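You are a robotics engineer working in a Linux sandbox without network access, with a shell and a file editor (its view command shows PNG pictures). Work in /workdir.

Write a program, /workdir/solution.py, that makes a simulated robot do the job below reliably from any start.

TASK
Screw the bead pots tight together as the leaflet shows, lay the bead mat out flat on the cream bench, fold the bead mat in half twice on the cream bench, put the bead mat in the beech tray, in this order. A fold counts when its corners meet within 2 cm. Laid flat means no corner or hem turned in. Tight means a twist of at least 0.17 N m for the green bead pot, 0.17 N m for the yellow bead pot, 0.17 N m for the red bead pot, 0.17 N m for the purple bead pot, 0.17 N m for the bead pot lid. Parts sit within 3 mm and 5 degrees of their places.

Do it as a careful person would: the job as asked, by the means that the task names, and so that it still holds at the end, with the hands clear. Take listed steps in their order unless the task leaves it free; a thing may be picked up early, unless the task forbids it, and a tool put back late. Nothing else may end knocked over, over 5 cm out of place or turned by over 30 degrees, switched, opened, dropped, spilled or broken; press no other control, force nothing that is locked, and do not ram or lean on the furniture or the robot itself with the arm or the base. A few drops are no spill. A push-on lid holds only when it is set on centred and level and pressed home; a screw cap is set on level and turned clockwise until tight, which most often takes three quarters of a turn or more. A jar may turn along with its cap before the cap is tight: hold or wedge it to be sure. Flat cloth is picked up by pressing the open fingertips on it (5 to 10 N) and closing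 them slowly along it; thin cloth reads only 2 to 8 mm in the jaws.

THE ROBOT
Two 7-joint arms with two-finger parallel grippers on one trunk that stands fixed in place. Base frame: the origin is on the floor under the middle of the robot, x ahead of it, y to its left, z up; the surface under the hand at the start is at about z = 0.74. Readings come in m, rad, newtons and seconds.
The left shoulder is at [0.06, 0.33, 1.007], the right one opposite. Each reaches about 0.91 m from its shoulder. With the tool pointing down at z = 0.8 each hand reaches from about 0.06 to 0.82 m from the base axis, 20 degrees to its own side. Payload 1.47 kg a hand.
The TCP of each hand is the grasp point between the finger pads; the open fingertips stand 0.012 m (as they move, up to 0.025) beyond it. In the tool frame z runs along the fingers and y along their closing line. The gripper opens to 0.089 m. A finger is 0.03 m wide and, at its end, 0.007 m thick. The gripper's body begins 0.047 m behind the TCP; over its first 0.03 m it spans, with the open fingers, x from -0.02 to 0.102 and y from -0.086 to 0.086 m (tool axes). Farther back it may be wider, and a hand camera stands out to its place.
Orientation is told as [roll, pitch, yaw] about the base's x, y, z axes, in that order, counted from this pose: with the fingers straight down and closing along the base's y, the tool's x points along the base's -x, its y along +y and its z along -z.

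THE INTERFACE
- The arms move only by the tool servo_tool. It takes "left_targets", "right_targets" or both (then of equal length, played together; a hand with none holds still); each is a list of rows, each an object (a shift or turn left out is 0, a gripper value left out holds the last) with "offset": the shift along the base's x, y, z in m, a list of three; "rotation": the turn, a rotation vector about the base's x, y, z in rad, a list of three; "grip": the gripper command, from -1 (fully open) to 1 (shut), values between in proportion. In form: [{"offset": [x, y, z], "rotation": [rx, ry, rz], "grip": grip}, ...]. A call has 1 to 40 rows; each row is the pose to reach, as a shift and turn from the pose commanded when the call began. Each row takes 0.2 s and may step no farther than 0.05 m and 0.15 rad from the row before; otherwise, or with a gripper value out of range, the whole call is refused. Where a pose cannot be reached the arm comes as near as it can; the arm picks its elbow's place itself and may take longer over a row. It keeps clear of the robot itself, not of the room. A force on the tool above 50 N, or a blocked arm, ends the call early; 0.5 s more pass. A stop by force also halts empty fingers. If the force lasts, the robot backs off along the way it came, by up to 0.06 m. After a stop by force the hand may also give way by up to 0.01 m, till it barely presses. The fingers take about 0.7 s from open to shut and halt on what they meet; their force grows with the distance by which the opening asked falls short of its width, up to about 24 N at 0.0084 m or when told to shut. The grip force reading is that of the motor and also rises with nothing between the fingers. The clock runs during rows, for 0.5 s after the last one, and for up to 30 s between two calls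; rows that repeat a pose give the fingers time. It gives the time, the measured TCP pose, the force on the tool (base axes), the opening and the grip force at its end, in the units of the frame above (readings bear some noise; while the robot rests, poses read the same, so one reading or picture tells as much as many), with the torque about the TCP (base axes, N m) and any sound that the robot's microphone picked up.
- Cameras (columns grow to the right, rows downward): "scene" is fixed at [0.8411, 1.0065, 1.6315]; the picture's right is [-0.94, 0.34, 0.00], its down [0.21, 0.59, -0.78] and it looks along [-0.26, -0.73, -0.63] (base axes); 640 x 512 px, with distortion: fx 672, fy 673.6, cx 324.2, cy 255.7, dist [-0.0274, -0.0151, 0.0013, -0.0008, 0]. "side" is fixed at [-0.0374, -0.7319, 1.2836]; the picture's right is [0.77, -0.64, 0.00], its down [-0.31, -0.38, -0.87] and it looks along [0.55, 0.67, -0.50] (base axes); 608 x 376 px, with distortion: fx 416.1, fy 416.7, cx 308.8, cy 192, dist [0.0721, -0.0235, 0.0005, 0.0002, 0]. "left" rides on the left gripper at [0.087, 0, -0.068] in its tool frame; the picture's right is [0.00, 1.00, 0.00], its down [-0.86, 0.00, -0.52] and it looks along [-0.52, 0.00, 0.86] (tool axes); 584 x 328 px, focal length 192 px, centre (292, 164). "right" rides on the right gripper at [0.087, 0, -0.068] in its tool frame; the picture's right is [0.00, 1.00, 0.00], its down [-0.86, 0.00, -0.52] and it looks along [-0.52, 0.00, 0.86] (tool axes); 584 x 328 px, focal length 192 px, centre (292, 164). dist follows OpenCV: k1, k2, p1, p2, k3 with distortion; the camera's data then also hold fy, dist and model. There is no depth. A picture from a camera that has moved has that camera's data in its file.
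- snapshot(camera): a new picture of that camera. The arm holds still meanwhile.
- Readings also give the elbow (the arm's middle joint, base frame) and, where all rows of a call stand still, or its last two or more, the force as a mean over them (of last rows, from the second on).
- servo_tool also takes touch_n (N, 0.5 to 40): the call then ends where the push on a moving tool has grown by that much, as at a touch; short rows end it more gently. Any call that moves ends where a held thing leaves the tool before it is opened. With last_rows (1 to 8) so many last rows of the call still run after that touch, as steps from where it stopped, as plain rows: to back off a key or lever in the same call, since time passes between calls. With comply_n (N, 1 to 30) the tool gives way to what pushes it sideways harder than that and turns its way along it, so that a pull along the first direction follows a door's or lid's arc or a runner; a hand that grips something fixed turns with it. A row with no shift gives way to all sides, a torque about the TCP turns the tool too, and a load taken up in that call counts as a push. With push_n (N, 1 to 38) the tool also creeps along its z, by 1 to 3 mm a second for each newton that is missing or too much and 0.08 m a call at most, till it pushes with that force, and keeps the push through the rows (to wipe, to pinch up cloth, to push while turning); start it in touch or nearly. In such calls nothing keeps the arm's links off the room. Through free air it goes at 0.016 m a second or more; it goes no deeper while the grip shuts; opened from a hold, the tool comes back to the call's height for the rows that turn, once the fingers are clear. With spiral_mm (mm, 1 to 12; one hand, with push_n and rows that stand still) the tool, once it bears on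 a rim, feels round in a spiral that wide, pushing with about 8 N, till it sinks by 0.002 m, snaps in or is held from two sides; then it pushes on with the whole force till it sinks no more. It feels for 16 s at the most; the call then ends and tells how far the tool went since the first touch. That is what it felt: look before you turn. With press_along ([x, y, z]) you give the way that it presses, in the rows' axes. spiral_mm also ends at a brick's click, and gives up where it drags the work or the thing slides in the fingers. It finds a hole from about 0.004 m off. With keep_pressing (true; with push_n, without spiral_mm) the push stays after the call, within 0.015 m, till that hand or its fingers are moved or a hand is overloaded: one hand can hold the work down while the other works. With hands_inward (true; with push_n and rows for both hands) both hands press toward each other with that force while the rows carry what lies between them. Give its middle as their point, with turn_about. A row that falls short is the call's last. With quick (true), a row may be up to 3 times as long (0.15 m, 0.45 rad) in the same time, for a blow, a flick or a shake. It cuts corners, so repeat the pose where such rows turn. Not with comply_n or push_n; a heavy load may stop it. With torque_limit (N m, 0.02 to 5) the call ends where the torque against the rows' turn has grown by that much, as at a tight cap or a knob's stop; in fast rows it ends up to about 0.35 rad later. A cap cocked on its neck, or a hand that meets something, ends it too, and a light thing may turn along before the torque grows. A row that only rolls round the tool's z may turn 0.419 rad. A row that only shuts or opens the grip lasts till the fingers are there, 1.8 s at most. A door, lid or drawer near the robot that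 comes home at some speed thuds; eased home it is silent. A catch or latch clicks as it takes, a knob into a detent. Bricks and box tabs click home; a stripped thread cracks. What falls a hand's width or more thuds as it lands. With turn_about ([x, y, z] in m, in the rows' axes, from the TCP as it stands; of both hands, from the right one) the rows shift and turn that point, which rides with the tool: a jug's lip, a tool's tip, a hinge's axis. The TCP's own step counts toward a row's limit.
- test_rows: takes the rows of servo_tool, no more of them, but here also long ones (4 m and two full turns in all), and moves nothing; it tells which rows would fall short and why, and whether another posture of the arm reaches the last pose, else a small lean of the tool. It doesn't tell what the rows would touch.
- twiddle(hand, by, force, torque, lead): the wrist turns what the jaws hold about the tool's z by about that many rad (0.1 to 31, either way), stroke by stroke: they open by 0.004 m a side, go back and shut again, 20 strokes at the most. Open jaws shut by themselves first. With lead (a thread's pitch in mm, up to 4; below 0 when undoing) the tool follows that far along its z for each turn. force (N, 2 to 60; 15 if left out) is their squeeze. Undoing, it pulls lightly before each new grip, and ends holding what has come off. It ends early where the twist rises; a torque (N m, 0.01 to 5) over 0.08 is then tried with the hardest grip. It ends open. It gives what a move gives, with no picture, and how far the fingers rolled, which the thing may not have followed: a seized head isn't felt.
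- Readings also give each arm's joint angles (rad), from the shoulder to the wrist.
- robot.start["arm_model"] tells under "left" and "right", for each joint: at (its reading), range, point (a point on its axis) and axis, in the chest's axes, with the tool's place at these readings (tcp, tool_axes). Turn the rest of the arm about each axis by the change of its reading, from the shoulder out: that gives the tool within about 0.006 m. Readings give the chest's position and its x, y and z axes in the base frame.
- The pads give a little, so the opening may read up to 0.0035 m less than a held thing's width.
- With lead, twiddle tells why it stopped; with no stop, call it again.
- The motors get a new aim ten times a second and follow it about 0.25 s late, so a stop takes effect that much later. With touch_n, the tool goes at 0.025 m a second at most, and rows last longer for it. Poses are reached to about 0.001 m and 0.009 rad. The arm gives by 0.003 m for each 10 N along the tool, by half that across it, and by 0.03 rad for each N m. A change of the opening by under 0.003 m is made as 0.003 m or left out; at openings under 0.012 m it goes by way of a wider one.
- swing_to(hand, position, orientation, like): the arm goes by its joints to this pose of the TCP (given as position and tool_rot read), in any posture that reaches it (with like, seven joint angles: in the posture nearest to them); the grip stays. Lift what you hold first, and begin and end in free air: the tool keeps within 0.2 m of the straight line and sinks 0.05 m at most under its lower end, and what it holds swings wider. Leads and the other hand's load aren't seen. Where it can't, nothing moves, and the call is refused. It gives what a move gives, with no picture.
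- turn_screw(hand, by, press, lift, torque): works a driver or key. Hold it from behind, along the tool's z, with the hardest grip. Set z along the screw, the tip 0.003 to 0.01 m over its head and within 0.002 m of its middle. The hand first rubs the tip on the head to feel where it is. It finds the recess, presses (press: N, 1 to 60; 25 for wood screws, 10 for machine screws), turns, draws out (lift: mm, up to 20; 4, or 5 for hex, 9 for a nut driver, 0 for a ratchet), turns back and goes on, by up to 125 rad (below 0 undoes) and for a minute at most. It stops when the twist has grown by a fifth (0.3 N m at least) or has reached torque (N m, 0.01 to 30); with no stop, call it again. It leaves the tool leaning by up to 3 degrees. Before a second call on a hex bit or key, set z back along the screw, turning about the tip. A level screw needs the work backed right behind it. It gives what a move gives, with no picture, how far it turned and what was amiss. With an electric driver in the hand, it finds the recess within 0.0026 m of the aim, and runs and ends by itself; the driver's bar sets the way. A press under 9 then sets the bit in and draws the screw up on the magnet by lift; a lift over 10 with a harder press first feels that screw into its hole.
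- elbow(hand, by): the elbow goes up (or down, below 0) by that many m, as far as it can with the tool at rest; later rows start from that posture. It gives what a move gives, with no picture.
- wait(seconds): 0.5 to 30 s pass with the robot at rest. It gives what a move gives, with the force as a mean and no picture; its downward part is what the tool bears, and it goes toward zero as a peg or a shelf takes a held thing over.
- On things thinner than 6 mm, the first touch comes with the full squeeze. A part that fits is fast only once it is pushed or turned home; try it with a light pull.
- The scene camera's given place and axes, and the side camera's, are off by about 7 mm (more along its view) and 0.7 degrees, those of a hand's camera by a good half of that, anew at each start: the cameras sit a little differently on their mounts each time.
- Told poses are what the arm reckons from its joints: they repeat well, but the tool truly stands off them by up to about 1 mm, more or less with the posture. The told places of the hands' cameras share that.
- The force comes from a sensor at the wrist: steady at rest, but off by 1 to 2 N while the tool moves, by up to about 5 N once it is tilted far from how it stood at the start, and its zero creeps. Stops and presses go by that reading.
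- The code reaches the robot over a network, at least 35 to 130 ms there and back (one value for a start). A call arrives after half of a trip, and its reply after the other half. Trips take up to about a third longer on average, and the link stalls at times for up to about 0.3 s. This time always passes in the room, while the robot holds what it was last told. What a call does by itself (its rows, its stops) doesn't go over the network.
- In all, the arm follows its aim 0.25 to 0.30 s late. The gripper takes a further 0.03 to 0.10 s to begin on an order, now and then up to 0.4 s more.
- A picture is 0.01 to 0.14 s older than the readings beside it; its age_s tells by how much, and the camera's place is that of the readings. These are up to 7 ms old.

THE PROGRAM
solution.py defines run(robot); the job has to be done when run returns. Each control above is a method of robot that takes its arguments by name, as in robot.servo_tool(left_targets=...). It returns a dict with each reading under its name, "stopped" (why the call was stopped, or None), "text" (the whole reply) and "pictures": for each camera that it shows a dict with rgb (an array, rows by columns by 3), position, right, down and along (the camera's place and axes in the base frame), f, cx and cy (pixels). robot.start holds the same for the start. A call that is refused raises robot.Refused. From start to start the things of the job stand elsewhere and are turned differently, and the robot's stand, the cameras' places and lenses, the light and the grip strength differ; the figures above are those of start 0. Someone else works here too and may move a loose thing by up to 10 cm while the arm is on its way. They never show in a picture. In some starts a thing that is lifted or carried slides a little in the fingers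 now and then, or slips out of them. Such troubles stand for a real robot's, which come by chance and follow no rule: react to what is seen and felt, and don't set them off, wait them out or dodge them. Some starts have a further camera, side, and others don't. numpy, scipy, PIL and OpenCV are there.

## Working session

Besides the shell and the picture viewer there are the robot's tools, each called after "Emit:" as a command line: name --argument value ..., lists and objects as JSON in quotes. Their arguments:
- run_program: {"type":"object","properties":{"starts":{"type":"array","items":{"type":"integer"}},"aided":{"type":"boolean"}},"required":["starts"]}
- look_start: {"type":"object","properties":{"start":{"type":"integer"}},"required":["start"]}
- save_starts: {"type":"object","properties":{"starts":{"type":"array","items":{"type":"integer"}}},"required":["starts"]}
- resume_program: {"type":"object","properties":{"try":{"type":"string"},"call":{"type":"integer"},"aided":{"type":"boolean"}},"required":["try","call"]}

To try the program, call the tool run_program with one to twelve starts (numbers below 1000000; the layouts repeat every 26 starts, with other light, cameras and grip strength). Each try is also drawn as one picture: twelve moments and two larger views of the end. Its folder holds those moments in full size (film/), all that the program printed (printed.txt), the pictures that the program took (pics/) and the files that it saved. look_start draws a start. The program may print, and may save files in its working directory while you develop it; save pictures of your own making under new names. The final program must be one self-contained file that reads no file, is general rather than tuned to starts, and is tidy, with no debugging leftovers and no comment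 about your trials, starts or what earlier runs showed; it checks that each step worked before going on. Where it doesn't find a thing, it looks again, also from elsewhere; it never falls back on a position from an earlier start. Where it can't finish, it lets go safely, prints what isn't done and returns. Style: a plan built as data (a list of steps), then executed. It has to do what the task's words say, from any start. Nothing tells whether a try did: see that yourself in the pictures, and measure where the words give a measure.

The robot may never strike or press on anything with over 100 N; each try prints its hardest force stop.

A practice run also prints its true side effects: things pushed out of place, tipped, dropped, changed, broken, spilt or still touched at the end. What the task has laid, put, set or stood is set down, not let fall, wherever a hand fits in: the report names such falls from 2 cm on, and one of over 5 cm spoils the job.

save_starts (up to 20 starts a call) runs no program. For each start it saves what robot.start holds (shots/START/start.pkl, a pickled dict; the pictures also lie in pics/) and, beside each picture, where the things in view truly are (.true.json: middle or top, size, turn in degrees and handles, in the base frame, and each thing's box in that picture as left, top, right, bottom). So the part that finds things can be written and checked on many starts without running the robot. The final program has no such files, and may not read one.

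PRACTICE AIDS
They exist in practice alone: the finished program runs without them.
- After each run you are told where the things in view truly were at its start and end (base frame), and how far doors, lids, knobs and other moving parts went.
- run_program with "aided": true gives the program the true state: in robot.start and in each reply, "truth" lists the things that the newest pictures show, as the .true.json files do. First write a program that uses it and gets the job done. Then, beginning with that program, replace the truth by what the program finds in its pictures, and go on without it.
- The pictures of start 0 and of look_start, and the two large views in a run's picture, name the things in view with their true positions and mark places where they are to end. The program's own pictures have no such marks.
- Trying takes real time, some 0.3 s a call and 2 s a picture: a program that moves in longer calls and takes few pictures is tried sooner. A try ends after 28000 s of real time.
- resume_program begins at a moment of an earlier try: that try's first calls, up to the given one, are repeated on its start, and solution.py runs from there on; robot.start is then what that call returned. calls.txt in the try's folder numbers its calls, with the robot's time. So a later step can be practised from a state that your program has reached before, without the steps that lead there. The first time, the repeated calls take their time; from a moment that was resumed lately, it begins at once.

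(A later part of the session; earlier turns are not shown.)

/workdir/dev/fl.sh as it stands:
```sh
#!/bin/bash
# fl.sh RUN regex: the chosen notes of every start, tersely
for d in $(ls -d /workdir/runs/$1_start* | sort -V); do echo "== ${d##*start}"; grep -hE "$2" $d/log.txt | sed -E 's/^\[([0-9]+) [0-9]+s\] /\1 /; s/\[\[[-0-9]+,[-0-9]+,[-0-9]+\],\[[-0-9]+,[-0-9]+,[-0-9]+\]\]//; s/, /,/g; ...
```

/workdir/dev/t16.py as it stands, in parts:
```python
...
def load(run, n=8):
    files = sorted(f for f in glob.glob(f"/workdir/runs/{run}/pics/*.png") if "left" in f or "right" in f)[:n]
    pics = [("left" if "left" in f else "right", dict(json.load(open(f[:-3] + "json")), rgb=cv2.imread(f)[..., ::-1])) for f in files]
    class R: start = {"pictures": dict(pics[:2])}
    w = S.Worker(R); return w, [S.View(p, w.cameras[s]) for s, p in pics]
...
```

```bash
cd /workdir/dev; sed -n 18,50p src/60_pots.py; cat devlog.py; cat x/lib.py x/f.py x/g.py x/full3.py; cat mo.py
```

```text
def grasps(worker, part, sides, pitches=(0.0,), liked=None):
    """The grasps that have room around a part, as (cost, side, pose), the best first."""
    scene, found = worker.scene, []
    xy = scene.places[part]
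    for side in sides:
        low, high = yaw_range(side, xy)
        poses = [Pose(above(xy, hang_of(scene, part, pitch)), yaw, pitch, width)
                 for pitch in pitches for width in (0.074, 0.062) for yaw in np.linspace(low, high, 23)]
        for pose in poses:
            if reaches(side, pose, pose.raised(0.06)):
                balls = hand_balls([pose, pose.raised(0.03), pose.raised(0.06)], pose.width)
                gap, mat_gap = scene.gap(balls, part).min(), scene.mat_gap(balls).min()
                sight_line = np.array([*above(xy - 0.045 * toward(pose.yaw), 0.02), 0.015])
                hidden = min(scene.gap(sight_line, part), scene.mat_gap(sight_line[None])[0]) < 0
                turn = abs(pose.yaw - (liked(side) if liked else worker.arms.pose(side).yaw))
                cost = (200 * max(0.02 - gap, 0) + 120 * max(0.015 - mat_gap, 0) + 0.3 * turn + 2 * abs(pose.pitch)
                        + (pose.width < 0.07) + 2 * hidden + 2 * dist(SHOULDER[side][:2], xy))
                found += [(cost, side, pose)] * bool(gap > 0.005)
    return sorted(found, key=lambda grasp: grasp[0])


def pick(worker, part, choices):
    """Takes a part or the tower by the best of choices(); returns the hand, or None if there is no choice."""
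    arms, scene = worker.arms, worker.scene
    for _ in range(8):
        if part not in scene.places:
            worker.search(part)
        if not (found := choices()):
            return None
        _, side, pose = found[0]
        worker.rest(other_side(side))
import time, traceback, pickle, sys
np.set_printoptions(precision=4, suppress=True, linewidth=200)
DEV = {"truth": {}, "t": 0.0, "n": 0, "robot": None, "f": None, "pic": 0}
def note(*a):
    if DEV["f"] is None: DEV["f"] = open("log.txt", "w")
    print(f"[{DEV['n']} {DEV['t']:.0f}s]", *[round(x, 4) if isinstance(x, float) else x for x in a], file=DEV["f"], flush=True)
def off(part, xy):
    t = DEV["truth"].get(part.name)
    return None if t is None or xy is None else ("err", ((np.array(xy) - t["centre"][:2]) * 1000).round(1).tolist())
def state():
    if "truth" not in DEV["robot"].start: return ""
    DEV["robot"].snapshot(camera="left"); DEV["robot"].snapshot(camera="right")
    T = [DEV["truth"].get(p.name) for p in TOWER]; b = T[0]
    on = [t for t in T if t and dist(t["centre"][:2], b["centre"][:2]) < .03]
    return (f"B{[round(v * 1000) for v in np.subtract(b['centre'], (0, 0, .74))]}/{b['tilt']:.0f} ".replace(", ", ",") +
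            " ".join(f"{(u['centre'][2] - l['centre'][2]) * 1000:.0f}:{(l['yaw'] - u['yaw']) % 360:.0f}" for l, u in zip(on, on[1:])) +
            f" top{((np.array(on[-1]['centre']) - b['centre'])[:2] * 1000).round().astype(int).tolist()}/{on[-1]['tilt']:.0f}")
class Proxy:
    def __init__(self, robot): self.r = robot; self.start = robot.start; self.Refused = robot.Refused; self.keep(robot.start)
    def keep(self, r):
        for t in r.get("truth", []):
            if "centre" in t: DEV["truth"][t["name"]] = t
        DEV["t"] = r.get("time_s", DEV["t"])
    def __getattr__(self, name):
        def f(**k):
            if DEV["t"] > DEV.get("cap", 1150): raise RuntimeError("dev time cap")
            r = getattr(self.r, name)(**k); DEV["n"] += 1; self.keep(r)
            if r.get("stopped") and "force on the tool changed" not in r["stopped"] and "torque" not in r["stopped"] or "out of reach" in r["text"]:
                note("  !", name, r.get("stopped"), [l for l in r["text"].splitlines() if "out of reach" in l])
            for l in r["text"].splitlines():
                if "sound" in l.lower() or "heard" in l.lower(): note("  ~", l)
            return r
        return f
_run = run
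def run(robot):
    DEV["robot"] = Proxy(robot)
    try: MAIN(DEV["robot"])
    except Exception:
        note(traceback.format_exc()[-400:]); print(traceback.format_exc().splitlines()[-1])
    DEV["cap"] = 1e9
    note("END", state(), mat_state(), "GAP", gaps(), "cpu", time.process_time())
MAIN = _run
def mat_truth():
    t = DEV["truth"].get("bead mat")
    return None if t is None else np.array(t["own_corners"]) - (0, 0, .74)
def mat_state(fresh=False):
    if "truth" not in DEV["robot"].start: return ""
    if fresh: DEV["robot"].snapshot(camera="scene")
    t = DEV["truth"].get("bead mat"); c = mat_truth()
    d = lambda i, j: round(dist(c[i], c[j]) * 1000)
    return f"open {t['lies_open']} top {round((t['top_z'] - .74) * 1000)} d01,23,03,12,02,13 {[d(0,1), d(2,3), d(0,3), d(1,2), d(0,2), d(1,3)]} " + str((c * 1000).round().astype(int).tolist()).replace(" ", "")
def show(worker, views, shape, tag=None):
    c = shape.centre if shape.found else np.array([.45, 0]); g = Grid.around(c, (.18, .24), .0012)
    im = np.dstack([fused(views[:1], g, lambda v: v.rgb[..., k])[0] for k in range(3)]); seen = views[0].sample(views[0].clear, above(g.points, 0.)) > .9
    im[~seen] = np.dstack([fused(views, g, lambda v: v.rgb[..., k])[0] for k in range(3)])[~seen]
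    im = np.ascontiguousarray((255 * (im / 255).clip(0, 1) ** .75).astype(np.uint8)); px = lambda p: tuple(((np.array(p)[:2] - g.low) / g.cell)[::-1].round().astype(int).tolist())
    for p in shape.rim[::4]: cv2.circle(im, px(p), 0, (255, 255, 255), -1)
    for t in shape.tips(): cv2.circle(im, px(t.xy), 5, (0, 0, 0), 1)
    if mat_truth() is not None:
        for q, col in zip(mat_truth(), [(255, 0, 0), (0, 255, 0), (255, 255, 0), (255, 0, 255)]): cv2.circle(im, px(q), 2, col, -1)
    cv2.imwrite(f"m{DEV['n']:03d}.png", im[::-1, ::-1, ::-1])
    g = Grid.around(c, (.2, .3), .002); P = above(g.points, .002)
    np.savez_compressed(f"o{DEV['n']:03d}.npz", low=g.low, truth=mat_truth() if mat_truth() is not None else np.zeros((4, 3)), origins=[v.origin for v in views],
        maps=[np.where(v.sample(v.clear, P) > .99, np.clip(v.sample(mat_share(v), P), 0, 2) * 100, 255).astype(np.uint8) for v in views])
    note("mat", "area", round(shape.share, 3), shape.whole, mat_state())
def bare_worker(robot):
    """a worker for resumed experiments: the scene from the truth"""
    class R: pass
    start = dict(robot.start); start["pictures"] = {s: robot.snapshot(camera=s)["pictures"][s] for s in SIDES}; robot.start = start
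    w = Worker(robot); r = robot.snapshot(camera="scene"); T = {t["name"] + "/top" * ("top" in t): t for t in r["truth"]}
    T.update(DEV["truth"]); T.setdefault("beech tray", {"centre": [.418, -.386], "yaw": -90})
    b = Box(np.array(T["cream bench/top"]["top"][:2]), BENCH_SIZE); t = T["beech tray"]
    w.scene = Scene(b, Box(np.array([b.low[0] + .388 + LEAFLET_DEPTH / 2, b.centre[1]]), np.array([LEAFLET_DEPTH, LEAFLET_WIDTH])),
                    Box(np.array(t["centre"][:2]), TRAY_SIZE, math.radians(t["yaw"] + 90)))
    if BLUE.name in T and LID.name in T and dist(T[BLUE.name]["centre"][:2], T[LID.name]["centre"][:2]) < .02:
        w.scene.stack = list(TOWER); w.scene.places[BLUE] = np.array(T[BLUE.name]["centre"][:2])
    w.scene.mat_at = np.array(T['bead mat']['centre'][:2])
    return w
def show_notch(view, notch):
    g2 = Grid.around(notch, (.09, .12), .0006); L = view.sample(view.light, above(g2.points, .003))
    im = np.clip(128 + (ndimage.gaussian_filter(L, 1) - ndimage.gaussian_filter(L, 8)) * 1200, 0, 255).astype(np.uint8)
    cv2.imwrite(f"m{DEV['n']:03d}.png", np.dstack([im] * 3)[::-1, ::-1])
def gaps():
    c = mat_truth()
    if c is None: return None
    D = [[dist(a, b) for b in c] for a in c]
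    return round(1000 * (max(D[0][3], D[1][2]) if D[0][1] > .25 and D[2][3] > .25 else np.max(D)))
def closeup(w, side):
    v = w.arms.robot.snapshot(camera=side)["pictures"][side]["rgb"]
    cv2.imwrite(f"m{DEV['n']:03d}.png", cv2.resize(np.ascontiguousarray(v[60:300, 152:432]), None, fx=1.5, fy=1.5, interpolation=cv2.INTER_CUBIC)[..., ::-1]); note("closeup", mat_state())
def name_layers(*places):
    c = mat_truth()
    if c is not None: DEV["order"] = [int(np.argmin(np.linalg.norm(c[:, :2] - p, axis=1))) for p in places]
def layer_corners():
    c = mat_truth()
    return None if c is None or "order" not in DEV else c[DEV["order"]]
def layers(fresh=False):
    """offsets of the layers' corners in mm (x, y, z): after one fold top minus bottom at each end, after two against the lowest"""
    if fresh and "truth" in DEV["robot"].start: DEV["robot"].snapshot(camera="scene")
    c = layer_corners()
    if c is None: return ""
    mm = lambda v: str((v * 1000).round().astype(int).tolist()).replace(" ", "")
    return "L" + mm(c[1] - c[0]) + "R" + mm(c[2] - c[3]) + (mm(c[[0, 3]]) if fresh else "") if dist(c[0], c[3]) > .25 else "Q" + mm(turn_back(c[1:] - c[0]))
def keep_views(w, tag, views, floor):
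    c = layer_corners()
    pickle.dump(dict(views=[(v.rgb.astype(np.uint8), v.origin, v.frame, v.camera.focal, v.camera.centre, v.camera.lens, v.camera.mount.copy(), v.camera.bench_chroma) for v in views],
                     corners=c, floor=floor, tray=(w.scene.tray.centre, w.scene.tray.yaw)), open(f"v{DEV['n']:03d}_{tag}.pkl", "wb"))
def true_flanks(w):
    if "truth" not in DEV["robot"].start: return ""
    DEV["robot"].snapshot(camera="scene"); c = layer_corners()[:, :2]; across = unit(c[1] + c[2] - c[0] - c[3])
    return [round(1000 * float((2 * w.arms.at(s)[:2] - c[i] - c[j]) @ across)) for s, i, j in (("left", 0, 1), ("right", 3, 2))]
def tops():
    t = DEV["truth"].get("bead mat")
    return "" if t is None else f"top {round((t['top_z'] - .74) * 1000)}"
def turn_back(v):
    a = DEV.get("turn", 0.0); R = np.array([[math.cos(a), math.sin(a), 0], [-math.sin(a), math.cos(a), 0], [0, 0, 1]])
    return v @ R.T
def side_shot(robot, name, at, size=(150, 200)):
    try: p = robot.snapshot(camera="side")["pictures"]
    except robot.Refused: p = robot.snapshot(camera="scene")["pictures"]
    p = list(p.values())[0]
    d = np.array(at) - p["position"]; u = p["cx"] + p["f"] * (d @ p["right"]) / (d @ p["along"]); v = p["cy"] + p["f"] * (d @ p["down"]) / (d @ p["along"])
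    im = cv2.getRectSubPix(np.ascontiguousarray(p["rgb"]), size, (float(u), float(v)))
    cv2.imwrite(f"m{DEV['n']:03d}.png", cv2.resize(im, None, fx=2, fy=2, interpolation=cv2.INTER_CUBIC)[..., ::-1]); note(name, mat_state())
def quick(a, sides, offs, rots=None):
    rots = rots or [(0, 0, 0)] * len(offs)
    return a.call("servo_tool", quick=True, **{s + "_targets": [{"offset": list(map(float, o)), "rotation": list(map(float, r))} for o, r in zip(offs, rots)] for s in sides})
def closeup(w, side):
    v = w.arms.robot.snapshot(camera=side)["pictures"][side]["rgb"]
    cv2.imwrite(f"m{DEV['n']:03d}.png", cv2.resize(np.ascontiguousarray(v[60:300, 152:432]), None, fx=1.5, fy=1.5, interpolation=cv2.INTER_CUBIC)[..., ::-1]); note("closeup", mat_state())
import json, glob
def pinched(w):
    """resumed with both hands on the mat's middle line"""
    w.pinches = {s: Pinch(w.arms.at(s)[:2], ALONG_X) for s in SIDES}
    m = (w.arms.at("left") + w.arms.at("right"))[:2] / 2
    name_layers(m + (.12, .17), m + (-.12, .17), m + (-.12, -.17), m + (.12, -.17))
def calibrated(w, run):
    """the cameras as the survey of an earlier try found them"""
    files = sorted(f for f in glob.glob(f"/workdir/runs/{run}/pics/*.png") if "left" in f or "right" in f)[:8]
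    pics = [("left" if "left" in f else "right", dict(json.load(open(f[:-3] + "json")), rgb=cv2.imread(f)[..., ::-1])) for f in files]
    class R: start = {"pictures": dict(pics[:2])}
    v = Worker(R); views = [View(p, v.cameras[s]) for s, p in pics]
    bench = find_bench(views); v.scene = Scene(bench, find_leaflet(views, bench), find_tray(views, bench)); keep = note
    globals()["note"] = lambda *a: None; find_parts(v, views); globals()["note"] = keep
    w.cameras = v.cameras
def lay_plain(w, ahead=0.235):
    """the strip wholly on the bench"""
    s = w.scene; middle, a0, _ = hands_line(w.arms); y = mat_line(s); x0 = s.bench.low[0]
    swing(w, [(*middle, a0, 0.18), (x0 - .045, y, math.pi / 2, 0.19), (x0 - .045, y, math.pi / 2, 0.1),
              (x0 + .055, y, math.pi / 2, DRAG_HEIGHT + .012), (x0 + ahead, y, math.pi / 2, DRAG_HEIGHT)], step=.025, settle=1)
    slip_off(w, ALONG_X, 0.02); note("strip", layers(True))
def ends(w):
    DEV["robot"].snapshot(camera="scene"); c = layer_corners()[:, :2]
    along = unit(c[0] + c[1] - c[2] - c[3]); n = -square_to(along); out = {}
    for s, pair in (("left", c[[0, 1]]), ("right", c[[3, 2]])):
        o = OUTWARD[s] * along
        out[s] = ((pair @ o).max() * o + (pair @ n).min() * n, o, n)
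    return out
def trial(w, specs, width=.05, force=8, lift=.07, pics=False):
    """specs {side: (edge, lateral, beyond, mover, roll)}: mover 1 the outer finger moves, 0 both, -1 the inner one"""
    a = w.arms; E = ends(w); spots, slides, ways = {}, {}, {}
    for s, (edge, lateral, beyond, mover, roll) in specs.items():
        k, o, n = E[s]
        if edge == "end": way = o; centre = k + lateral * n + (beyond - width / 2) * way
        elif edge == "open": way = -n; centre = k - lateral * o + (beyond - width / 2) * way
        else: way = unit(o + n); centre = k + lateral * unit(n - o)
        spots[s] = (centre, way); slides[s] = way / 2 * mover; ways[s] = way
    poses = touch_poses(w, spots, width)
    for s in poses:
        p = poses[s]; sign = np.sign(toward(p.yaw + math.pi / 2) @ ways[s]); roll = specs[s][4]
        q = replace(p, roll=p.roll - sign * roll)
        poses[s] = replace(q, at=p.at + tip_length(width) * (p.axes[:, 2] - q.axes[:, 2]) + (0, 0, width / 2 * abs(math.sin(roll))))
    touch_down(w, poses)
    work_jaws(a, slides, np.linspace(width, 0, 9), force)
    if pics:
        for s in specs: closeup(w, s)
    hs = {s: a.pose(s) for s in specs}
    a.follow({s: [hs[s].raised(.012), hs[s].raised(lift).over(hs[s].at[:2] - .02 * E[s][1])] for s in specs}, step=.015, settle=1)
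    DEV["robot"].snapshot(camera="scene"); c = layer_corners()
    for s in specs:
        i, j = (0, 1) if s == "left" else (3, 2)
        note("TRIAL", s, specs[s], width, force, "open", round(a.opening(s) * 1000, 1), "z bottom/top", (c[[i, j], 2] * 1000).round().tolist(), "apart", round(dist(c[i], c[j]) * 1000))
        if pics: closeup(w, s)
    a.follow({s: [hs[s].raised(.003)] for s in specs}, step=.02)
    work_jaws(a, slides, np.linspace(0, width, 7), 4)
    a.follow({s: [a.pose(s).raised(.07)] for s in specs}, step=.03); note("after", layers(True))
def relay(w):
    E = ends(w)
    pinch(w, {s: Pinch(k - .02 * o + (MAT_SHORT / 2 - .012) * n, n, .04) for s, (k, o, n) in E.items()})
    lay_plain(w)
def _fold(w): fold_across(w); close_views(w, "bench", 0.)
def _put(w): put_in_tray(w); close_views(w, "tray", .005); drag(w)
def _one(w): fold_lengthwise(w); strip_views(w)
def strip_views(w):
    sh = DEV["shape"]; views = []
    for side, c in zip(SIDES, sh.corners[:2]):
        views += look_down(w, {side: c + (0.03, -OUTWARD[side] * .02)}, 0.10)
    keep_views(w, "strip", views, 0.)
PLAN[-3] = replace(PLAN[-3], action=_one); PLAN[-2] = replace(PLAN[-2], action=_fold); PLAN[-1] = replace(PLAN[-1], action=_put)
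def MAIN(robot):
    DEV["cap"] = 1250
    w = Worker(robot); undone = list(PLAN)
    try: carry_out(w, undone)
    except Trouble as e:
        if len(undone) <= 4 or w.scene is None: raise
        note("POTS FAILED", e); print("POTS FAILED", e); stand_clear(w); carry_out(w, PLAN[-4:])
    while DEV["t"] < 850: carry_out(w, PLAN[-4:])
import cv2, numpy as np, sys
# mo.py RUN scale start:n,n,n ...
run, scale = sys.argv[1], float(sys.argv[2]); out=[]
for a in sys.argv[3:]:
    s, ns = a.split(':')
    out.append(np.hstack([cv2.putText(cv2.resize(cv2.imread(f'/workdir/runs/{run}_start{s}/m{int(n):03d}.png'),(int(400*scale),int(300*scale)),interpolation=cv2.INTER_AREA),f'{s}:{n}',(2,12),0,.4,(0,0,0),1) for n in ns.split(',')]))
w=max(o.shape[1] for o in out)
cv2.imwrite('/workdir/view/s.png', np.vstack([np.pad(o,((0,0),(0,w-o.shape[1]),(0,0))) for o in out]))
```

```bash
cd /workdir/dev; ./fl.sh 067 "end \[|scooped|folded\?|SETBACK" 170 | head -130
```

```text
== 0
12 travel end [-0.099 -0.4521 1.2271] [ 0.428 -0.82 -1.014 2.346 -0.686 1.37 -2.48 ]
14 travel end [0.197 0.216 1.2461] [ 0.859 0.487 -0.586 1.899 0.349 0.857 -0.874]
22 travel end [0.134 0.158 1.2392] [ 1.297 0.518 -0.485 1.988 0.367 0.71 -0.391]
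26 travel end [-0.1169 0.5291 1.1399] [ 0.691 -1.215 -0.883 2.513 -0.817 1.635 -2.023]
28 travel end [ 0.303 -0.2381 1.1528] [ 0.321 0.885 0.197 1.136 -0.169 1.136 -3.063]
35 travel end [ 0.253 -0.2921 1.23 ] [ 0.065 0.564 0.508 1.799 -0.353 0.86 -2.943]
38 travel end [ 0.015 -0.2969 1.2991] [-0.731 -0.365 -0.105 2.391 -0.037 1.119 -3.051]
39 travel end [0.1552 0.318 1.2892] [ 0.056 0.152 0.126 1.854 -0.007 1.288 -3.035]
42 travel end [0.2558 0.1679 1.1621] [ 0.733 0.85 -0.208 1.199 0.173 1.112 1.023]
50 travel end [0.1368 0.18 1.2521] [ 1.218 0.435 -0.412 1.962 0.241 0.801 2.091]
88 travel end [0.1699 0.2359 1.267 ] [ 0.792 0.335 -0.236 2.04 0.112 0.778 2.032]
96 travel end [0.153 0.2089 1.2631] [ 0.958 0.36 -0.127 1.953 0.059 0.826 2.215]
124 travel end [0.23 0.1741 1.195 ] [ 0.77 0.712 -0.129 1.429 0.098 1.005 2.054]
131 travel end [0.1501 0.215 1.267 ] [ 0.944 0.335 -0.11 1.902 0.044 0.906 2.22 ]
159 travel end [-0.0918 0.3329 1.263 ] [-0.12 -0.695 -0.407 2.58 -0.272 1.227 -2.594]
160 travel end [ 0.286 -0.337 1.1999] [-0.099 0.693 0.305 1.487 -0.232 0.998 -3.007]
167 travel end [ 0.1631 -0.3029 1.2851] [-0.024 0.206 0.588 2.042 -0.145 0.93 -3.009]
169 travel end [ 0.006 -0.305 1.2991] [-0.616 -0.37 -0.206 2.393 -0.077 1.115 -3.016]
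170 travel end [0.154 0.3118 1.2891] [ 0.215 0.15 -0.047 1.854 0.026 1.286 -3.06 ]
173 travel end [0.2059 0.1561 1.1991] [ 0.951 0.7 -0.34 1.487 0.258 0.995 1.709]
181 travel end [0.129 0.2049 1.268 ] [ 1.208 0.332 -0.401 1.857 0.152 0.981 2.157]
207 travel end [0.3158 0.3029 1.1559] [ 0.108 0.867 -0.017 1.218 -0.375 0.918 -1.852]
215 travel end [0.298 0.299 1.1829] [ 0.143 0.763 -0.072 1.555 -0.408 0.691 -1.763]
220 travel end [0.308 0.27 1.16 ] [ 0.335 0.871 -0.497 1.257 0.422 1.117 1.145]
227 travel end [0.121 0.203 1.2691] [ 1.311 0.333 -0.524 1.812 0.194 1.045 2.117]
256 travel end [0.1371 0.217 1.2709] [ 1.065 0.304 -0.243 1.754 0.082 1.094 2.295]
264 travel end [0.1351 0.2449 1.2821] [ 1.026 0.222 -0.396 2.04 0.113 0.901 2.862]
266 travel end [ 0.1579 -0.323 1.2882] [-0.047 0.161 0.22 2.531 1.78 1.201 -2.697]
313 travel end [-0.0009 -0.31 1.2981] [-0.541 -0.384 -0.279 2.398 -0.108 1.117 -2.991]
314 travel end [0.3042 0.3121 1.1761] [ 0.161 0.801 -0.414 1.161 0.312 1.243 1.965]
319 travel end [0.2789 0.3371 1.208 ] [-0.127 0.663 0.407 1.058 -0.159 1.855 -2.913]
322 travel end [0.1592 0.3471 1.2869] [-0.281 0.168 0.206 2.244 -0.049 0.738 -1.827]
331 travel end [ 0.264 -0.2448 1.2071] [ 0.3 0.67 0.412 1.058 -0.042 1.731 -2.47 ]
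334 travel end [ 0.2029 -0.2131 1.2399] [ 0.635 0.494 0.178 1.768 -0.101 0.887 -0.805]
351 travel end [ 0.2351 -0.291 1.245 ] [ 0.129 0.476 0.312 1.337 0.028 1.71 -2.704]
352 travel end [0.2502 0.348 1.235 ] [-0.311 0.571 0.887 1.386 -0.222 1.719 -2.573]
356 travel end [-0.0299 0.23 1.2729] [-0.778 -0.644 0.147 2.59 0.103 1.192 -2.941]
357 travel end [ 0.274 -0.2579 1.2011] [ 0.258 0.689 0.295 1.487 0.005 1.337 -2.625]
360 travel end [ 0.1371 -0.294 1.292 ] [ 0.278 0.117 0.267 2.314 -0.031 0.709 -2.232]
361 travel end [0.237 0.3671 1.2431] [-0.424 0.524 0.84 1.934 -0.49 0.909 0.23 ]
383 travel end [0.2569 0.3199 1.23 ] [-0.101 0.571 0.6 1.267 -0.131 1.747 -2.663]
384 travel end [ 0.2548 -0.2849 1.2272] [ 0.154 0.567 0.295 1.197 0.009 1.765 -2.714]
388 travel end [0.0362 0.2918 1.3011] [-0.15 -0.236 0.707 2.648 0.232 0.689 -2.588]
389 travel end [ 0.0799 -0.306 1.3031] [ 0.19 -0.082 0.387 2.541 0.045 0.674 -2.534]
394 travel end [ 0.2569 -0.287 1.226 ] [ 0.14 0.572 0.298 1.189 0.002 1.77 -2.724]
395 travel end [0.263 0.313 1.2241] [-0.056 0.599 0.572 1.213 -0.129 1.772 -2.653]
399 travel end [ 0.0708 -0.308 1.3042] [ 0.171 -0.115 0.391 2.576 0.07 0.674 -1.175]
400 travel end [0.2681 0.171 1.1491] [ 0.604 0.899 0.244 1.124 -0.232 1.04 -0.956]
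405 travel end [0.2571 0.319 1.2299] [-0.101 0.572 0.616 1.267 -0.134 1.749 -2.644]
406 travel end [ 0.2491 -0.283 1.2321] [ 0.182 0.541 0.234 1.229 0.038 1.752 -2.737]
410 travel end [ 0.2351 -0.3562 1.2459] [-0.236 0.466 0.297 1.346 -0.106 1.745 -3.06 ]
413 travel end [0.278 0.308 1.208] [-0.035 0.677 0.602 1.105 -0.162 1.813 -2.625]
414 travel end [ 0.2679 -0.296 1.2169] [ 0.061 0.623 0.408 1.133 -0.065 1.796 -2.697]
418 travel end [0.151 0.3109 1.2899] [-0.045 0.148 0.461 2.285 -0.094 0.726 -1.009]
419 travel end [ 0.163 -0.3032 1.285 ] [ 0.136 0.19 0.255 2.22 -0.07 0.738 -1.203]
432 travel end [ 0.2631 -0.322 1.2247] [-0.063 0.585 0.408 1.187 -0.098 1.785 -2.819]
433 travel end [0.2891 0.301 1.195 ] [-0.047 0.763 0.857 1.075 -0.333 1.782 -2.45 ]
436 folded? [-5.2 5.2] 0.506 6 L[-4,7,6]R[-9,9,22] GAP 25
437 travel end [ 0.266 -0.3211 1.2209] [-0.054 0.6 0.403 1.162 -0.106 1.801 -2.813]
438 travel end [0.2899 0.2989 1.1931] [-0.037 0.77 0.85 1.059 -0.339 1.784 -2.442]
442 travel end [ 0.2621 -0.3389 1.226 ] [-0.143 0.578 0.386 1.456 -0.124 1.538 -2.882]
444 end [ 0.454 -0.2403] [ 0.574 -0.2443] depth 0.0141 held 0.0231 open 0.5 top 35 d01,23,03,12,02,13 [342,344,10,25,351,336] [[435,99,7],[452,-242,31],[461,-251,9],[439,
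445 travel end [-0.032 0.234 1.273] [-0.757 -0.639 0.127 2.592 0.089 1.189 -2.932]
446 travel end [ 0.1951 -0.369 1.2689] [-0.291 0.314 0.033 2.147 0.967 1.283 -0.892]
451 scooped right 0.0028 [0.1 1.5 2.6] open 0.49 top 40 d01,23,03,12,02,13 [336,323,10,27,330,329] [[435,99,7],[451,-235,38],[459,-230,13],[439,92,1]] [0.487,-0.334,0.752
457 travel end [ 0.277 -0.3079 1.2101] [-0.044 0.674 0.651 1.124 -0.187 1.799 -2.595]
458 travel end [0.2671 0.318 1.2211] [-0.086 0.618 0.6 1.192 -0.155 1.782 -2.653]
461 folded? [2.6 7.2] 0.258 6 Q[[-3,7,4],[-6,2,4],[0,2,22]] GAP 22
462 travel end [ 0.0171 -0.2959 1.3001] [-0.759 -0.361 -0.084 2.391 -0.024 1.119 -3.065]
463 travel end [0.3141 0.294 1.1589] [ 0.033 0.883 0.553 1.164 -0.236 1.557 -2.608]
466 travel end [0.3091 0.223 1.1311] [ 0.305 0.99 0.557 0.97 -0.276 1.501 -2.398]
469 travel end [0.2949 0.333 1.1901] [-0.131 0.756 0.557 1.382 -0.232 1.475 -2.709]
472 travel end [ 0.2351 -0.3639 1.246 ] [-0.309 0.475 0.415 1.351 -0.148 1.752 -3.033]
475 travel end [0.282 0.31 1.204] [-0.042 0.695 0.595 1.066 -0.185 1.831 -2.655]
476 travel end [ 0.285 -0.2919 1.198 ] [ 0.059 0.714 0.496 1.007 -0.133 1.843 -2.642]
480 travel end [-0.0301 0.2309 1.273 ] [-0.778 -0.641 0.143 2.588 0.096 1.194 -2.937]
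481 travel end [ 0.2019 -0.3311 1.268 ] [-0.096 0.325 0.25 2.178 1.183 1.011 -0.794]
486 scooped right 0.006 [ 0. 0.2 -0.4] open 0.26 top 23 d01,23,03,12,02,13 [5,22,9,19,19,8] [[435,97,5],[432,93,5],[438,92,23],[438,90,1]] [0.487,-0.334,0.752]
492 travel end [ 0.2331 -0.3561 1.247 ] [-0.248 0.461 0.325 1.353 -0.11 1.751 -3.06 ]
494 folded? [2.4 4.5] 0.257 6 Q[[-1,4,4],[-4,-3,4],[-4,-6,18]] GAP 19
495 travel end [ 0.279 -0.3389 1.2088] [-0.126 0.658 0.353 1.471 -0.136 1.447 -2.901]
498 travel end [ 0.271 -0.3949 1.207 ] [-0.358 0.661 0.26 1.44 -0.134 1.463 -3.051]
501 travel end [ 0.2879 -0.3118 1.1979] [-0.007 0.709 0.372 1.393 -0.12 1.468 -2.78 ]
504 travel end [ 0.2331 -0.3571 1.2479] [-0.251 0.457 0.337 1.361 -0.115 1.74 -3.058]
508 travel end [ 0.1328 -0.3341 1.2952] [-0.199 0.073 0.195 2.363 -0.024 0.71 0.014]
519 travel end [ 0.296 -0.2981 1.1861] [-0.009 0.784 0.695 0.96 -0.255 1.878 -2.566]
520 travel end [0.28 0.315 1.2069] [-0.066 0.681 0.597 1.094 -0.185 1.824 -2.669]
524 travel end [ 0.0171 -0.2941 1.2989] [-0.761 -0.367 -0.073 2.395 -0.033 1.114 -3.063]
525 travel end [0.2181 0.175 1.2058] [ 0.726 0.665 0.211 1.497 -0.155 0.995 0.527]
534 travel end [ 0.2751 -0.2561 1.199 ] [ 0.195 0.723 0.637 1.045 -0.175 1.737 -2.393]
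537 travel end [ 0.2321 -0.245 1.2339] [ 0.36 0.534 0.377 1.74 -0.239 0.906 -1.108]
554 travel end [ 0.2471 -0.3059 1.2369] [-0.019 0.529 0.555 1.314 -0.075 1.719 -2.618]
555 travel end [0.2311 0.313 1.25 ] [-0.035 0.452 0.459 1.398 -0.038 1.702 -2.723]
559 travel end [ 0.0131 -0.2948 1.2989] [-0.73 -0.374 -0.099 2.402 -0.044 1.107 -3.051]
560 travel end [0.2689 0.2751 1.211 ] [ 0.145 0.653 0.492 1.614 -0.07 1.274 -2.517]
563 travel end [0.1882 0.2921 1.2731] [ 0.333 0.288 -0.103 2.072 0.038 0.785 -0.367]
564 travel end [ 0.172 -0.306 1.2821] [-0.164 0.26 0.911 2.239 -0.29 0.764 -1.621]
569 travel end [ 0.1661 -0.3061 1.284 ] [-0.173 0.237 0.913 2.269 -0.284 0.744 -1.627]
593 travel end [ 0.281 -0.3268 1.207 ] [-0.169 0.714 0.876 1.175 -0.29 1.801 -2.501]
595 travel end [0.232 0.2539 1.2381] [ 0.49 0.513 -0.281 1.272 0.229 1.765 -2.925]
599 travel end [ 0.245 -0.356 1.239] [-0.347 0.548 0.833 1.897 -0.504 0.925 -2.416]
600 travel end [0.1809 0.2531 1.2679] [ 0.679 0.33 -0.309 2.03 0.14 0.808 -2.775]
620 travel end [0.2649 0.2612 1.2109] [ 0.353 0.639 -0.115 1.059 0.162 1.831 -2.883]
621 travel end [ 0.303 -0.3028 1.176 ] [-0.044 0.838 0.813 0.92 -0.346 1.902 -2.529]
625 travel end [ 0.0169 -0.295 1.2991] [-0.754 -0.363 -0.082 2.393 -0.033 1.117 -3.067]
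626 travel end [0.107 0.3052 1.2999] [ 0.613 0.003 -0.12 2.449 0.005 0.686 -2.236]
630 travel end [0.274 0.254 1.199] [ 0.386 0.693 -0.201 0.979 0.218 1.878 -2.911]
631 travel end [ 0.2651 -0.3008 1.2211] [ 0.01 0.611 0.529 1.176 -0.129 1.723 -2.634]
635 travel end [0.0941 0.3161 1.302 ] [ 0.588 -0.054 -0.14 2.517 -0.012 0.675 -2.754]
636 travel end [ 0.1171 -0.3009 1.2981] [-0.042 0.047 0.639 2.407 -0.054 0.703 -2.489]
655 travel end [0.237 0.264 1.2368] [ 0.401 0.511 -0.148 1.264 0.175 1.763 -2.885]
656 travel end [ 0.267 -0.299 1.2191] [ 0.021 0.623 0.536 1.166 -0.108 1.782 -2.611]
660 travel end [ 0.219 -0.3128 1.258 ] [-0.049 0.403 0.482 1.957 -0.241 0.841 -2.44 ]
661 travel end [0.1967 0.2659 1.2629] [ 0.499 0.36 -0.18 1.969 0.087 0.829 -2.913]
677 travel end [ 0.293 -0.2891 1.188 ] [ 0.052 0.764 0.571 0.944 -0.188 1.868 -2.606]
678 travel end [0.2669 0.269 1.2121] [ 0.29 0.634 -0.014 1.063 0.117 1.827 -2.855]
682 travel end [ 0.0161 -0.2959 1.299 ] [-0.749 -0.365 -0.087 2.391 -0.035 1.121 -3.058]
683 travel end [0.112 0.2969 1.2982] [ 0.538 0.033 0.033 2.416 0.003 0.689 -2.388]
687 travel end [0.274 0.2621 1.2029] [ 0.328 0.677 -0.087 0.993 0.159 1.861 -2.878]
688 travel end [ 0.297 -0.282 1.1799] [ 0.098 0.791 0.499 0.876 -0.155 1.894 -2.639]
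692 travel end [0.2331 0.2711 1.2421] [ 0.365 0.483 -0.122 1.777 0.075 0.883 -3.033]
693 travel end [ 0.2489 -0.3019 1.2361] [ 0.026 0.532 0.442 1.759 -0.276 0.911 -2.347]
710 travel end [ 0.2938 -0.289 1.1861] [ 0.056 0.771 0.567 0.932 -0.183 1.874 -2.616]
711 travel end [0.2699 0.28 1.212 ] [ 0.199 0.635 0.138 1.065 0.045 1.824 -2.81 ]
715 travel end [0.075 0.3168 1.3038] [ 0.213 -0.115 0.185 2.58 0.037 0.675 -2.669]
716 travel end [ 0.097 -0.3011 1.301 ] [-0.136 -0.024 0.703 2.475 0.019 0.682 -2.456]
721 travel end [ 0.2979 -0.282 1.1788] [ 0.077 0.803 0.585 0.885 -0.204 1.897 -2.594]
722 travel end [0.269 0.284 1.2141] [ 0.178 0.627 0.15 1.08 0.031 1.819 -2.826]
726 travel end [ 0.2341 -0.3752 1.244 ] [-0.405 0.489 0.545 1.36 -0.188 1.754 -2.998]
```

```bash
cd /workdir/dev; sed -i 's|grep -hE "$2" $d/log.txt |grep -hE "$2" $d/log.txt \| grep -v " travel " |' fl.sh; cat fl.sh | tail -1 | cut -c1-150; ./fl.sh 067 "folded\?|SETBACK|scooped" 400 | sed -E 's/open [0-9.]+ top ([0-9]+) d01[^ ]* \[[^]]*\].*/top \1/; s/folded\? \[[^]]*\] [0-9.]+ [0-9]+//' | cut -c1-70; rm -f /workdir/view/s.png; python3 mo.py 067 0.7 0:484,449 7:497 15:754 2>&1 | tail -1; ls /workdir/runs/067_start7/m*.png | tail -12 | xargs -n1 basename | tr '\n' ' '
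```

```text
for d in $(ls -d /workdir/runs/$1_start* | sort -V); do echo "== ${d##*start}"; grep -hE "$2" $d/log.txt | grep -v " travel " | sed -E 's/^\[([0-9]+) 
== 0
436  L[-4,7,6]R[-9,9,22] GAP 25
451 scooped right 0.0028 [0.1 1.5 2.6] top 40
461  Q[[-3,7,4],[-6,2,4],[0,2,22]] GAP 22
486 scooped right 0.006 [ 0. 0.2 -0.4] top 23
494  Q[[-1,4,4],[-4,-3,4],[-4,-6,18]] GAP 19
752  L[-3,1,2]R[-4,5,3] GAP 7
767 scooped right 0.002 [0.4 1.1 2.5] top 38
777  Q[[-3,1,1],[-2,-16,15],[-59,-113,0]] GAP 127
777 SETBACK gross
== 2
449  L[-3,-8,6]R[-5,-7,7] GAP 11
464 scooped right 0.0132 [-0.3 -0.3 0.6] top 40
474  Q[[-1,-8,6],[1,2,13],[-50,-132,0]] GAP 144
474 SETBACK gross
708 SETBACK the bead mat was not taken by its middle
== 3
== 7
449  L[0,-8,12]R[-12,2,3] GAP 14
461 scooped right 0.0025 [ 0.3 -0.1 -0.4] top 41
471  Q[[-4,-5,3],[-2,25,4],[11,18,4]] GAP 30
499 scooped right 0 [ 0.7 0. -0.6] top 22
499 SETBACK the edge of the bead mat could not be taken
== 9
484  L[9,5,5]R[-3,4,8] GAP 11
496 scooped right 0.0029 [ 0.5 -2.4 2.7] top 44
506  Q[[9,5,3],[15,25,0],[17,22,2]] GAP 29
533 scooped right 0.0026 [ 0.3 -3.7 0.8] top 20
540  Q[[6,2,2],[7,6,4],[8,3,5]] GAP 10
== 10
618  L[-2,-1,1]R[-6,6,11] GAP 14
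633 scooped right 0.0028 [-1.5 1. 2.1] top 43
643  Q[[-1,-3,0],[4,8,-1],[10,11,8]] GAP 20
664 SETBACK a hand cannot get at the edge of the bead mat
== 12
494 SETBACK the bead mat was not taken by its middle
621 SETBACK the bead mat was not taken by its middle
== 13
697  L[-2,-9,11]R[-8,-9,12] GAP 17
710 scooped right 0.0027 [0. 1.6 3.5] top 41
720  Q[[-2,-5,10],[1,15,5],[15,5,23]] GAP 28
746 scooped right 0.0037 [0.1 1.2 0.9] top 25
753  Q[[1,-2,10],[6,9,9],[17,-4,25]] GAP 30
== 15
660  L[-5,0,0]R[-10,-2,19] GAP 22
688 scooped right 0.0029 [ 1.3 -0.4 -0.8] top 39
714  Q[[-6,0,0],[1,1,12],[7,-9,25]] GAP 30
756 scooped right 0 [ 1.2 -0.3 -0.9] top 25
756 SETBACK the edge of the bead mat could not be taken
== 18
574  L[-2,-6,5]R[7,19,26] GAP 33
589 scooped left 0.0019 [0.1 0.4 2.6] top 46
597  Q[[-1,-6,5],[46,-139,2],[-8,-8,27]] GAP 146
597 SETBACK gross
== 19
492  L[-2,5,2]R[-9,5,15] GAP 18
508 scooped right 0.0032 [-0.8 0.4 2.8] top 53
518  Q[[-2,3,1],[0,13,0],[6,0,24]] GAP 28
545 scooped right 0.0035 [-0.1 0.7 0.4] top 26
553  Q[[0,2,2],[0,4,4],[3,-7,23]] GAP 24
775  L[0,1,2]R[-13,-1,17] GAP 21
791 scooped right 0.0029 [0.1 0.5 0.2] top 39
== 21
239  L[-2,3,2]R[-2,-5,16] GAP 17
251 scooped right 0.0137 [0.1 0.5 0.1] top 36
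260  Q[[-1,3,3],[16,5,6],[-3,-137,2]] GAP 143
260 SETBACK gross
m569.png m593.png m620.png m650.png m660.png m682.png m697.png m715.png m718.png m743.png m768.png m778.png 
```

```bash
cd /workdir/dev; rm -f /workdir/view/s.png; python3 mo.py 067 0.8 0:484,449 7:497,459 15:754,686 9:531,494 2>&1 | tail -1; ./fl.sh 067 "closeup" 20 | tr '\n' ' '
```

```text
== 0 449 closeup open 0.4 484 closeup open 0.2 765 closeup open 0.4 == 2 462 closeup open 0.4 == 3 == 7 459 closeup open 0.5 497 closeup open 0.2 == 9 494 closeup open 0.5 531 closeup open 0.2 == 10 631 closeup open 0.5 == 12 == 13 708 closeup open 0.5 744 closeup open 0.2 == 15 686 closeup open 0.5 754 closeup open 0.2 == 18 587 closeup open 0.4 == 19 506 closeup open 0.5 543 closeup open 0.2 789 closeup open 0.5 == 21 249 closeup open 0.4 
```

View /workdir/view/s.png

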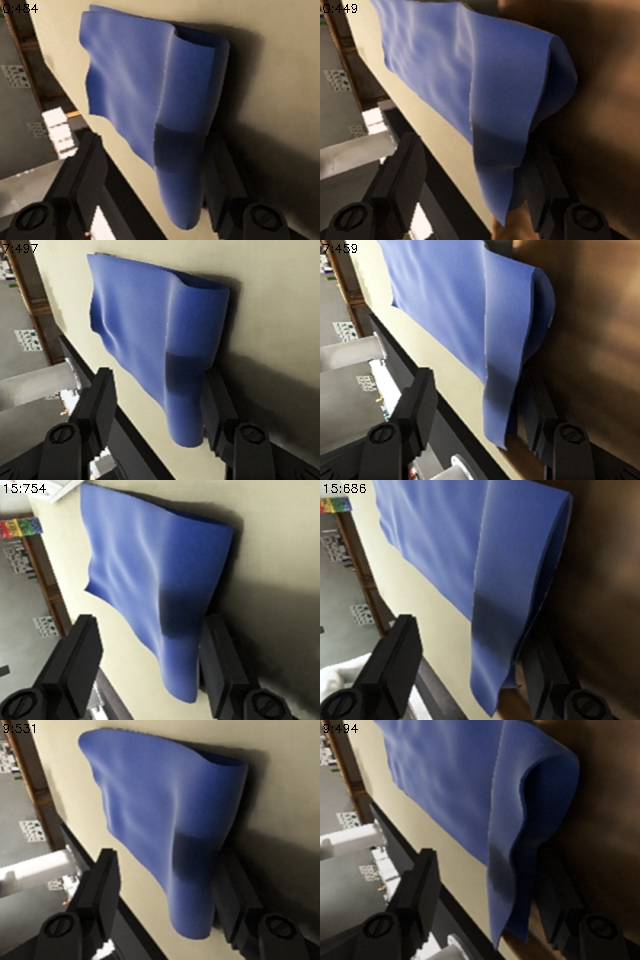

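```bash
cd /workdir/dev; awk -F'[[ ]' '$2>=655 && $2<=665' /workdir/runs/067_start10/log.txt | cut -c1-230; cat > /tmp/t.py <<'E'
import json,glob
for s in range(26):
    f=glob.glob(f'/workdir/shots/{s}/pics/*scene*.true.json') or glob.glob(f'/workdir/shots/{s}/**/*scene*.true.json',recursive=True)
    if not f: print(s,'none'); continue
    T=json.load(open(f[0])); T=T if isinstance(T,list) else T.get('things',T)
    t=[x for x in T if x['name']=='beech tray']; b=[x for x in T if x['name']=='cream bench' and 'top' in x]
    print(s, round(b[0]['top'][0]-.3,2) if b else None, round(b[0]['top'][1],2) if b else None, [round(v,2) for v in t[0]['centre'][:2]], round(t[0]['yaw']), end=' | ')
E
python3 /tmp/t.py; cat src/40_scene.py
```

```text
[656 1118s] tray [ 0.612 -0.44 ] 0.105 [0.614, -0.44, 0.752] -83.0
[656 1118s] travel left [([0.583, 0.049, 0.99], 0.0)]
[657 1120s]    travel end [0.2971 0.267  1.1761] [ 0.122  0.827  0.696  0.873 -0.326  1.806 -2.489]
[657 1120s] travel right [([0.598, -0.234, 0.99], 0.0)]
[658 1121s]    travel end [ 0.2699 -0.3281  1.2179] [-0.089  0.616  0.393  1.129 -0.143  1.765 -2.868]
[661 1122s] mat area 0.26 True open 0.27 top 23 d01,23,03,12,02,13 [17, 12, 11, 3, 20, 9] [[487,-14,10],[477,-25,2],[476,-28,2],[481,-17,1]]
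[661 1122s] travel left [([0.3, 0.46, 0.97], 0.9)]
[662 1126s]    travel end [-0.0428  0.2099  1.2589] [-0.784 -0.731  0.229  2.632  0.173  1.234 -2.902]
[662 1126s] travel right [([0.555, -0.208, 0.861], -3.1)]
[663 1132s]    travel end [ 0.231 -0.36   1.249] [-0.204  0.445  0.096  1.974  0.998  1.222 -0.796]
[664 1134s]   ! servo_tool stopped in row 5 (right hand): the force on the tool passed its limit at 66 N (the readings are from after the stop); the commanded pose is now the measured one []
[664 1134s] SETBACK a hand cannot get at the edge of the bead mat
[665 1134s] STEP lay the bead mat out flat
[665 1134s] travel right [([0.598, -0.234, 0.99], 0.0)]
# ---------------------------------------------------------------- room to move

# Balls that cover a hand, in tool axes: x, y, z, radius, and the share of the opening that adds to y.
HAND_BALLS = np.array(
    [(x, sign * y, z, radius, sign * 0.5) for sign in (1, -1) for x, y, z, radius in (
        (0.009, 0.005, 0.016, 0.006), (-0.009, 0.005, 0.016, 0.006), (0.008, 0.007, 0.002, 0.009),
        (-0.008, 0.007, 0.002, 0.009), (0.0, 0.014, -0.022, 0.018), (0.0, 0.026, -0.048, 0.020))]
    + [(x, y, -0.072, 0.026, 0.0) for x in (0.04, 0.078) for y in (-0.02, 0.02)]
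    + [(0.0, y, -0.075, 0.028, 0.0) for y in (-0.04, 0.0, 0.04)]
    + [(-0.032, y, -0.098, 0.024, 0.0) for y in (-0.015, 0.015)]
    + [(0.0, 0.0, z, 0.047, 0.0) for z in (-0.135, -0.17, -0.21, -0.25)])
MARGIN = 0.014
MAT_HEIGHT = 0.065


def hand_balls(poses, width, hang=0.0):
    """Balls (x, y, z, radius) that cover a hand at each pose, with a round load that hangs so far under it."""
    at = np.array([pose.at for pose in poses])[:, None]
    axes = Rotation.from_euler("xyz", [pose.angles for pose in poses]).as_matrix() @ TOOL_DOWN
    centres = at + (HAND_BALLS[:, :3] + np.outer(HAND_BALLS[:, 4], (0, width, 0))) @ axes.transpose(0, 2, 1)
    radii = HAND_BALLS[:, 3]
    if hang:
        rims = np.array([(*(POT_RADIUS * toward(angle)), -depth) for angle in np.arange(10) * math.tau / 10
                         for depth in np.arange(hang, 0.0, -0.03)])
        centres, radii = np.concatenate([centres, at + rims], 1), np.concatenate([radii, np.full(len(rims), 0.001)])
    return np.concatenate([centres, np.broadcast_to(radii[:, None], (*centres.shape[:2], 1))], -1)


def apart(balls, others):
    """The gap between each ball of one set and each of another."""
    return np.linalg.norm(balls[..., None, :3] - others[:, :3], axis=-1) - balls[..., 3:] - others[:, 3]


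def prism_gap(aside, over):
    """The distance from an upright solid, given that from its side and that from its top."""
    return np.hypot(np.maximum(aside, 0), np.maximum(over, 0)) + np.minimum(np.maximum(aside, over), 0)


class Scene:
    """What is known of the things on the bench. The tower is listed under its lowest part."""

    def __init__(self, bench, leaflet, tray):
        self.bench, self.leaflet, self.tray = bench, leaflet, tray
        self.grid = Grid(bench.low, bench.high, 0.005)
        self.from_mat = np.ones(self.grid.points.shape[:2])
        self.mat_at = bench.centre - (0.1, 0.0)
        self.places = {}
        self.stack = [BLUE]

    def note_mat(self, covered):
        if covered.any():
            self.from_mat = ndimage.distance_transform_edt(~covered) * self.grid.cell
            self.mat_at = self.grid.points[covered].mean(0)

    def stack_of(self, part):
        return self.stack if part is BLUE else [part]

    def top_of(self, part):
        """The topmost part of what stands in this part's place, and the height of its foot."""
        return levels(self.stack_of(part))[0]

    def height(self, part):
        top, foot = self.top_of(part)
        return foot + top.height

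    def gap(self, balls, ignore=None):
        """Each ball's distance from the nearest hard thing."""
        xy, height = balls[..., :2], balls[..., 2] - BENCH_Z
        depth, across = np.moveaxis(self.leaflet.local(xy), -1, 0)
        face = 0.86 * (0.6 * height - depth - LEAFLET_DEPTH / 2)
        gaps = [prism_gap(prism_gap(np.abs(across) - LEAFLET_WIDTH / 2, face), height - LEAFLET_HEIGHT),
                prism_gap(self.tray.outside(xy), height - TRAY_HEIGHT)]
        gaps += [prism_gap(np.linalg.norm(xy - place, axis=-1) - POT_RADIUS, height - self.height(part))
                 for part, place in self.places.items() if part is not ignore]
        return np.min(gaps, axis=0) - balls[..., 3]

    def mat_gap(self, balls):
        aside = self.grid.value(self.from_mat, np.clip(balls[..., :2], self.grid.low, self.grid.points[-1, -1]))
        return prism_gap(aside, balls[..., 2] - BENCH_Z - MAT_HEIGHT) - balls[..., 3]

    def room(self, xy, ignore=None):
        """How far a place is from other things and from the bench's edge."""
        low = np.concatenate([above(xy, 0.0), np.zeros((*xy.shape[:-1], 1))], -1)
        return np.min([self.gap(low, ignore), self.mat_gap(low), -self.bench.outside(xy)], axis=0)


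def ways(start, goal):
    """Lists of poses that lead from one pose to another: straight, or level by way of one point."""
    yield [goal]
    rings = [end.at[:2] + radius * toward(angle) for end, radius in ((goal, 0.11), (goal, 0.17), (start, 0.13))
             for angle in np.arange(10) * math.tau / 10]
    for level in (0.0, 0.035, 0.065, 0.11, 0.17, 0.23):
        level += min(start.height, goal.height)
        first, second = max(level, start.height), max(level, goal.height)
        for via in (start.at[:2], goal.at[:2], *rings):
            for turned in (goal, start):
                yield [start.over(start.at, first), turned.over(via, first), turned.over(via, second),
                       goal.over(goal.at, second), goal]


def way_cost(start, way, loaded):
    """Its length; with a load, the stretches count more the higher they run."""
    return sum((dist(a.at, b.at) + 0.03 * dist(a.angles, b.angles)) * (1 + loaded * 12 * (a.height + b.height))
               for a, b in zip([start, *way], way))


def route(scene, side, start, goal, width, hang, other):
    """The cheapest way that keeps clear of the things and of the balls of the other hand, or None."""
    def gaps(poses):
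        balls = hand_balls(poses, width, hang)
        return np.stack([scene.gap(balls).min(1), scene.mat_gap(balls).min(1), apart(balls, other).min((1, 2)) - 0.02])

    ends = gaps([start, goal])
    for way in sorted(ways(start, goal), key=lambda way: way_cost(start, way, bool(hang))):
        if not all(pose.at[0] > 0.2 and reaches(side, pose) for pose in way[1:-1]):
            continue
        poses = [pose for a, b in zip([start, *way], way) for pose in a.blend(b, a.steps_to(b, 0.015, 0.2))]
        away = np.array([[dist(pose.at, end.at) for pose in poses] for end in (start, goal)])
        needed = np.minimum(MARGIN, (ends[:, :, None] + 0.15 * np.maximum(away - 0.04, 0)).min(1) - 0.002)
        if (gaps(poses) >= needed).all():
            return way
    return None

Traceback (most recent call last):
  File "/tmp/t.py", line 7, in <module>
    print(s, round(b[0]['top'][0]-.3,2) if b else None, round(b[0]['top'][1],2) if b else None, [round(v,2) for v in t[0]['centre'][:2]], round(t[0]['yaw']), end=' | ')
                                                                                                                     ~~~~^^^^^^^^^^
KeyError: 'centre'
```

```bash
cd /workdir/dev; sed -i "s/x\['name'\]=='beech tray'\]/x['name']=='beech tray' and 'centre' in x]/" /tmp/t.py; python3 /tmp/t.py; echo; sed -n 1,60p src/30_find.py | grep -n "class Box" -A32 | head -50; grep -n "class Box" -A30 src/20_view.py | head -40
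```

```text
0 0.34 -0.04 [0.49, -0.33] -86 | 1 0.39 -0.14 [0.56, -0.38] -85 | 
4:class Box:
5-    """A rectangle on the bench plane; the first of its sizes runs along its yaw."""
6-    centre: np.ndarray
7-    size: np.ndarray
8-    yaw: float = 0.0
9-
10-    def local(self, xy):
11-        return (np.asarray(xy)[..., :2] - self.centre) @ np.array([toward(self.yaw), toward(self.yaw + math.pi / 2)]).T
12-
13-    def outside(self, xy):
14-        """The distance from the rim, below zero within."""
15-        over = np.abs(self.local(xy)) - self.size / 2
16-        return np.linalg.norm(np.maximum(over, 0), axis=-1) + np.minimum(over.max(-1), 0)
17-
18-    def place(self, local):
19-        return self.centre + np.asarray(local) @ np.array([toward(self.yaw), toward(self.yaw + math.pi / 2)])
20-
21-    @property
22-    def corners(self):
23-        return self.place(np.array([(1, 1), (-1, 1), (-1, -1), (1, -1)]) * self.size / 2)
24-
25-    @property
26-    def low(self):
27-        return self.centre - self.size / 2
28-
29-    @property
30-    def high(self):
31-        return self.centre + self.size / 2
32-
33-
34-def fused(views, grid, image, height=0.0):
35-    """The mean over the views of image(view) on the grid, and how many views see each cell."""
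36-    points = above(grid.points, height)Traceback (most recent call last):
  File "/tmp/t.py", line 7, in <module>
    print(s, round(b[0]['top'][0]-.3,2) if b else None, round(b[0]['top'][1],2) if b else None, [round(v,2) for v in t[0]['centre'][:2]], round(t[0]['yaw']), end=' | ')
                                                                                                                     ~^^^
IndexError: list index out of range
```

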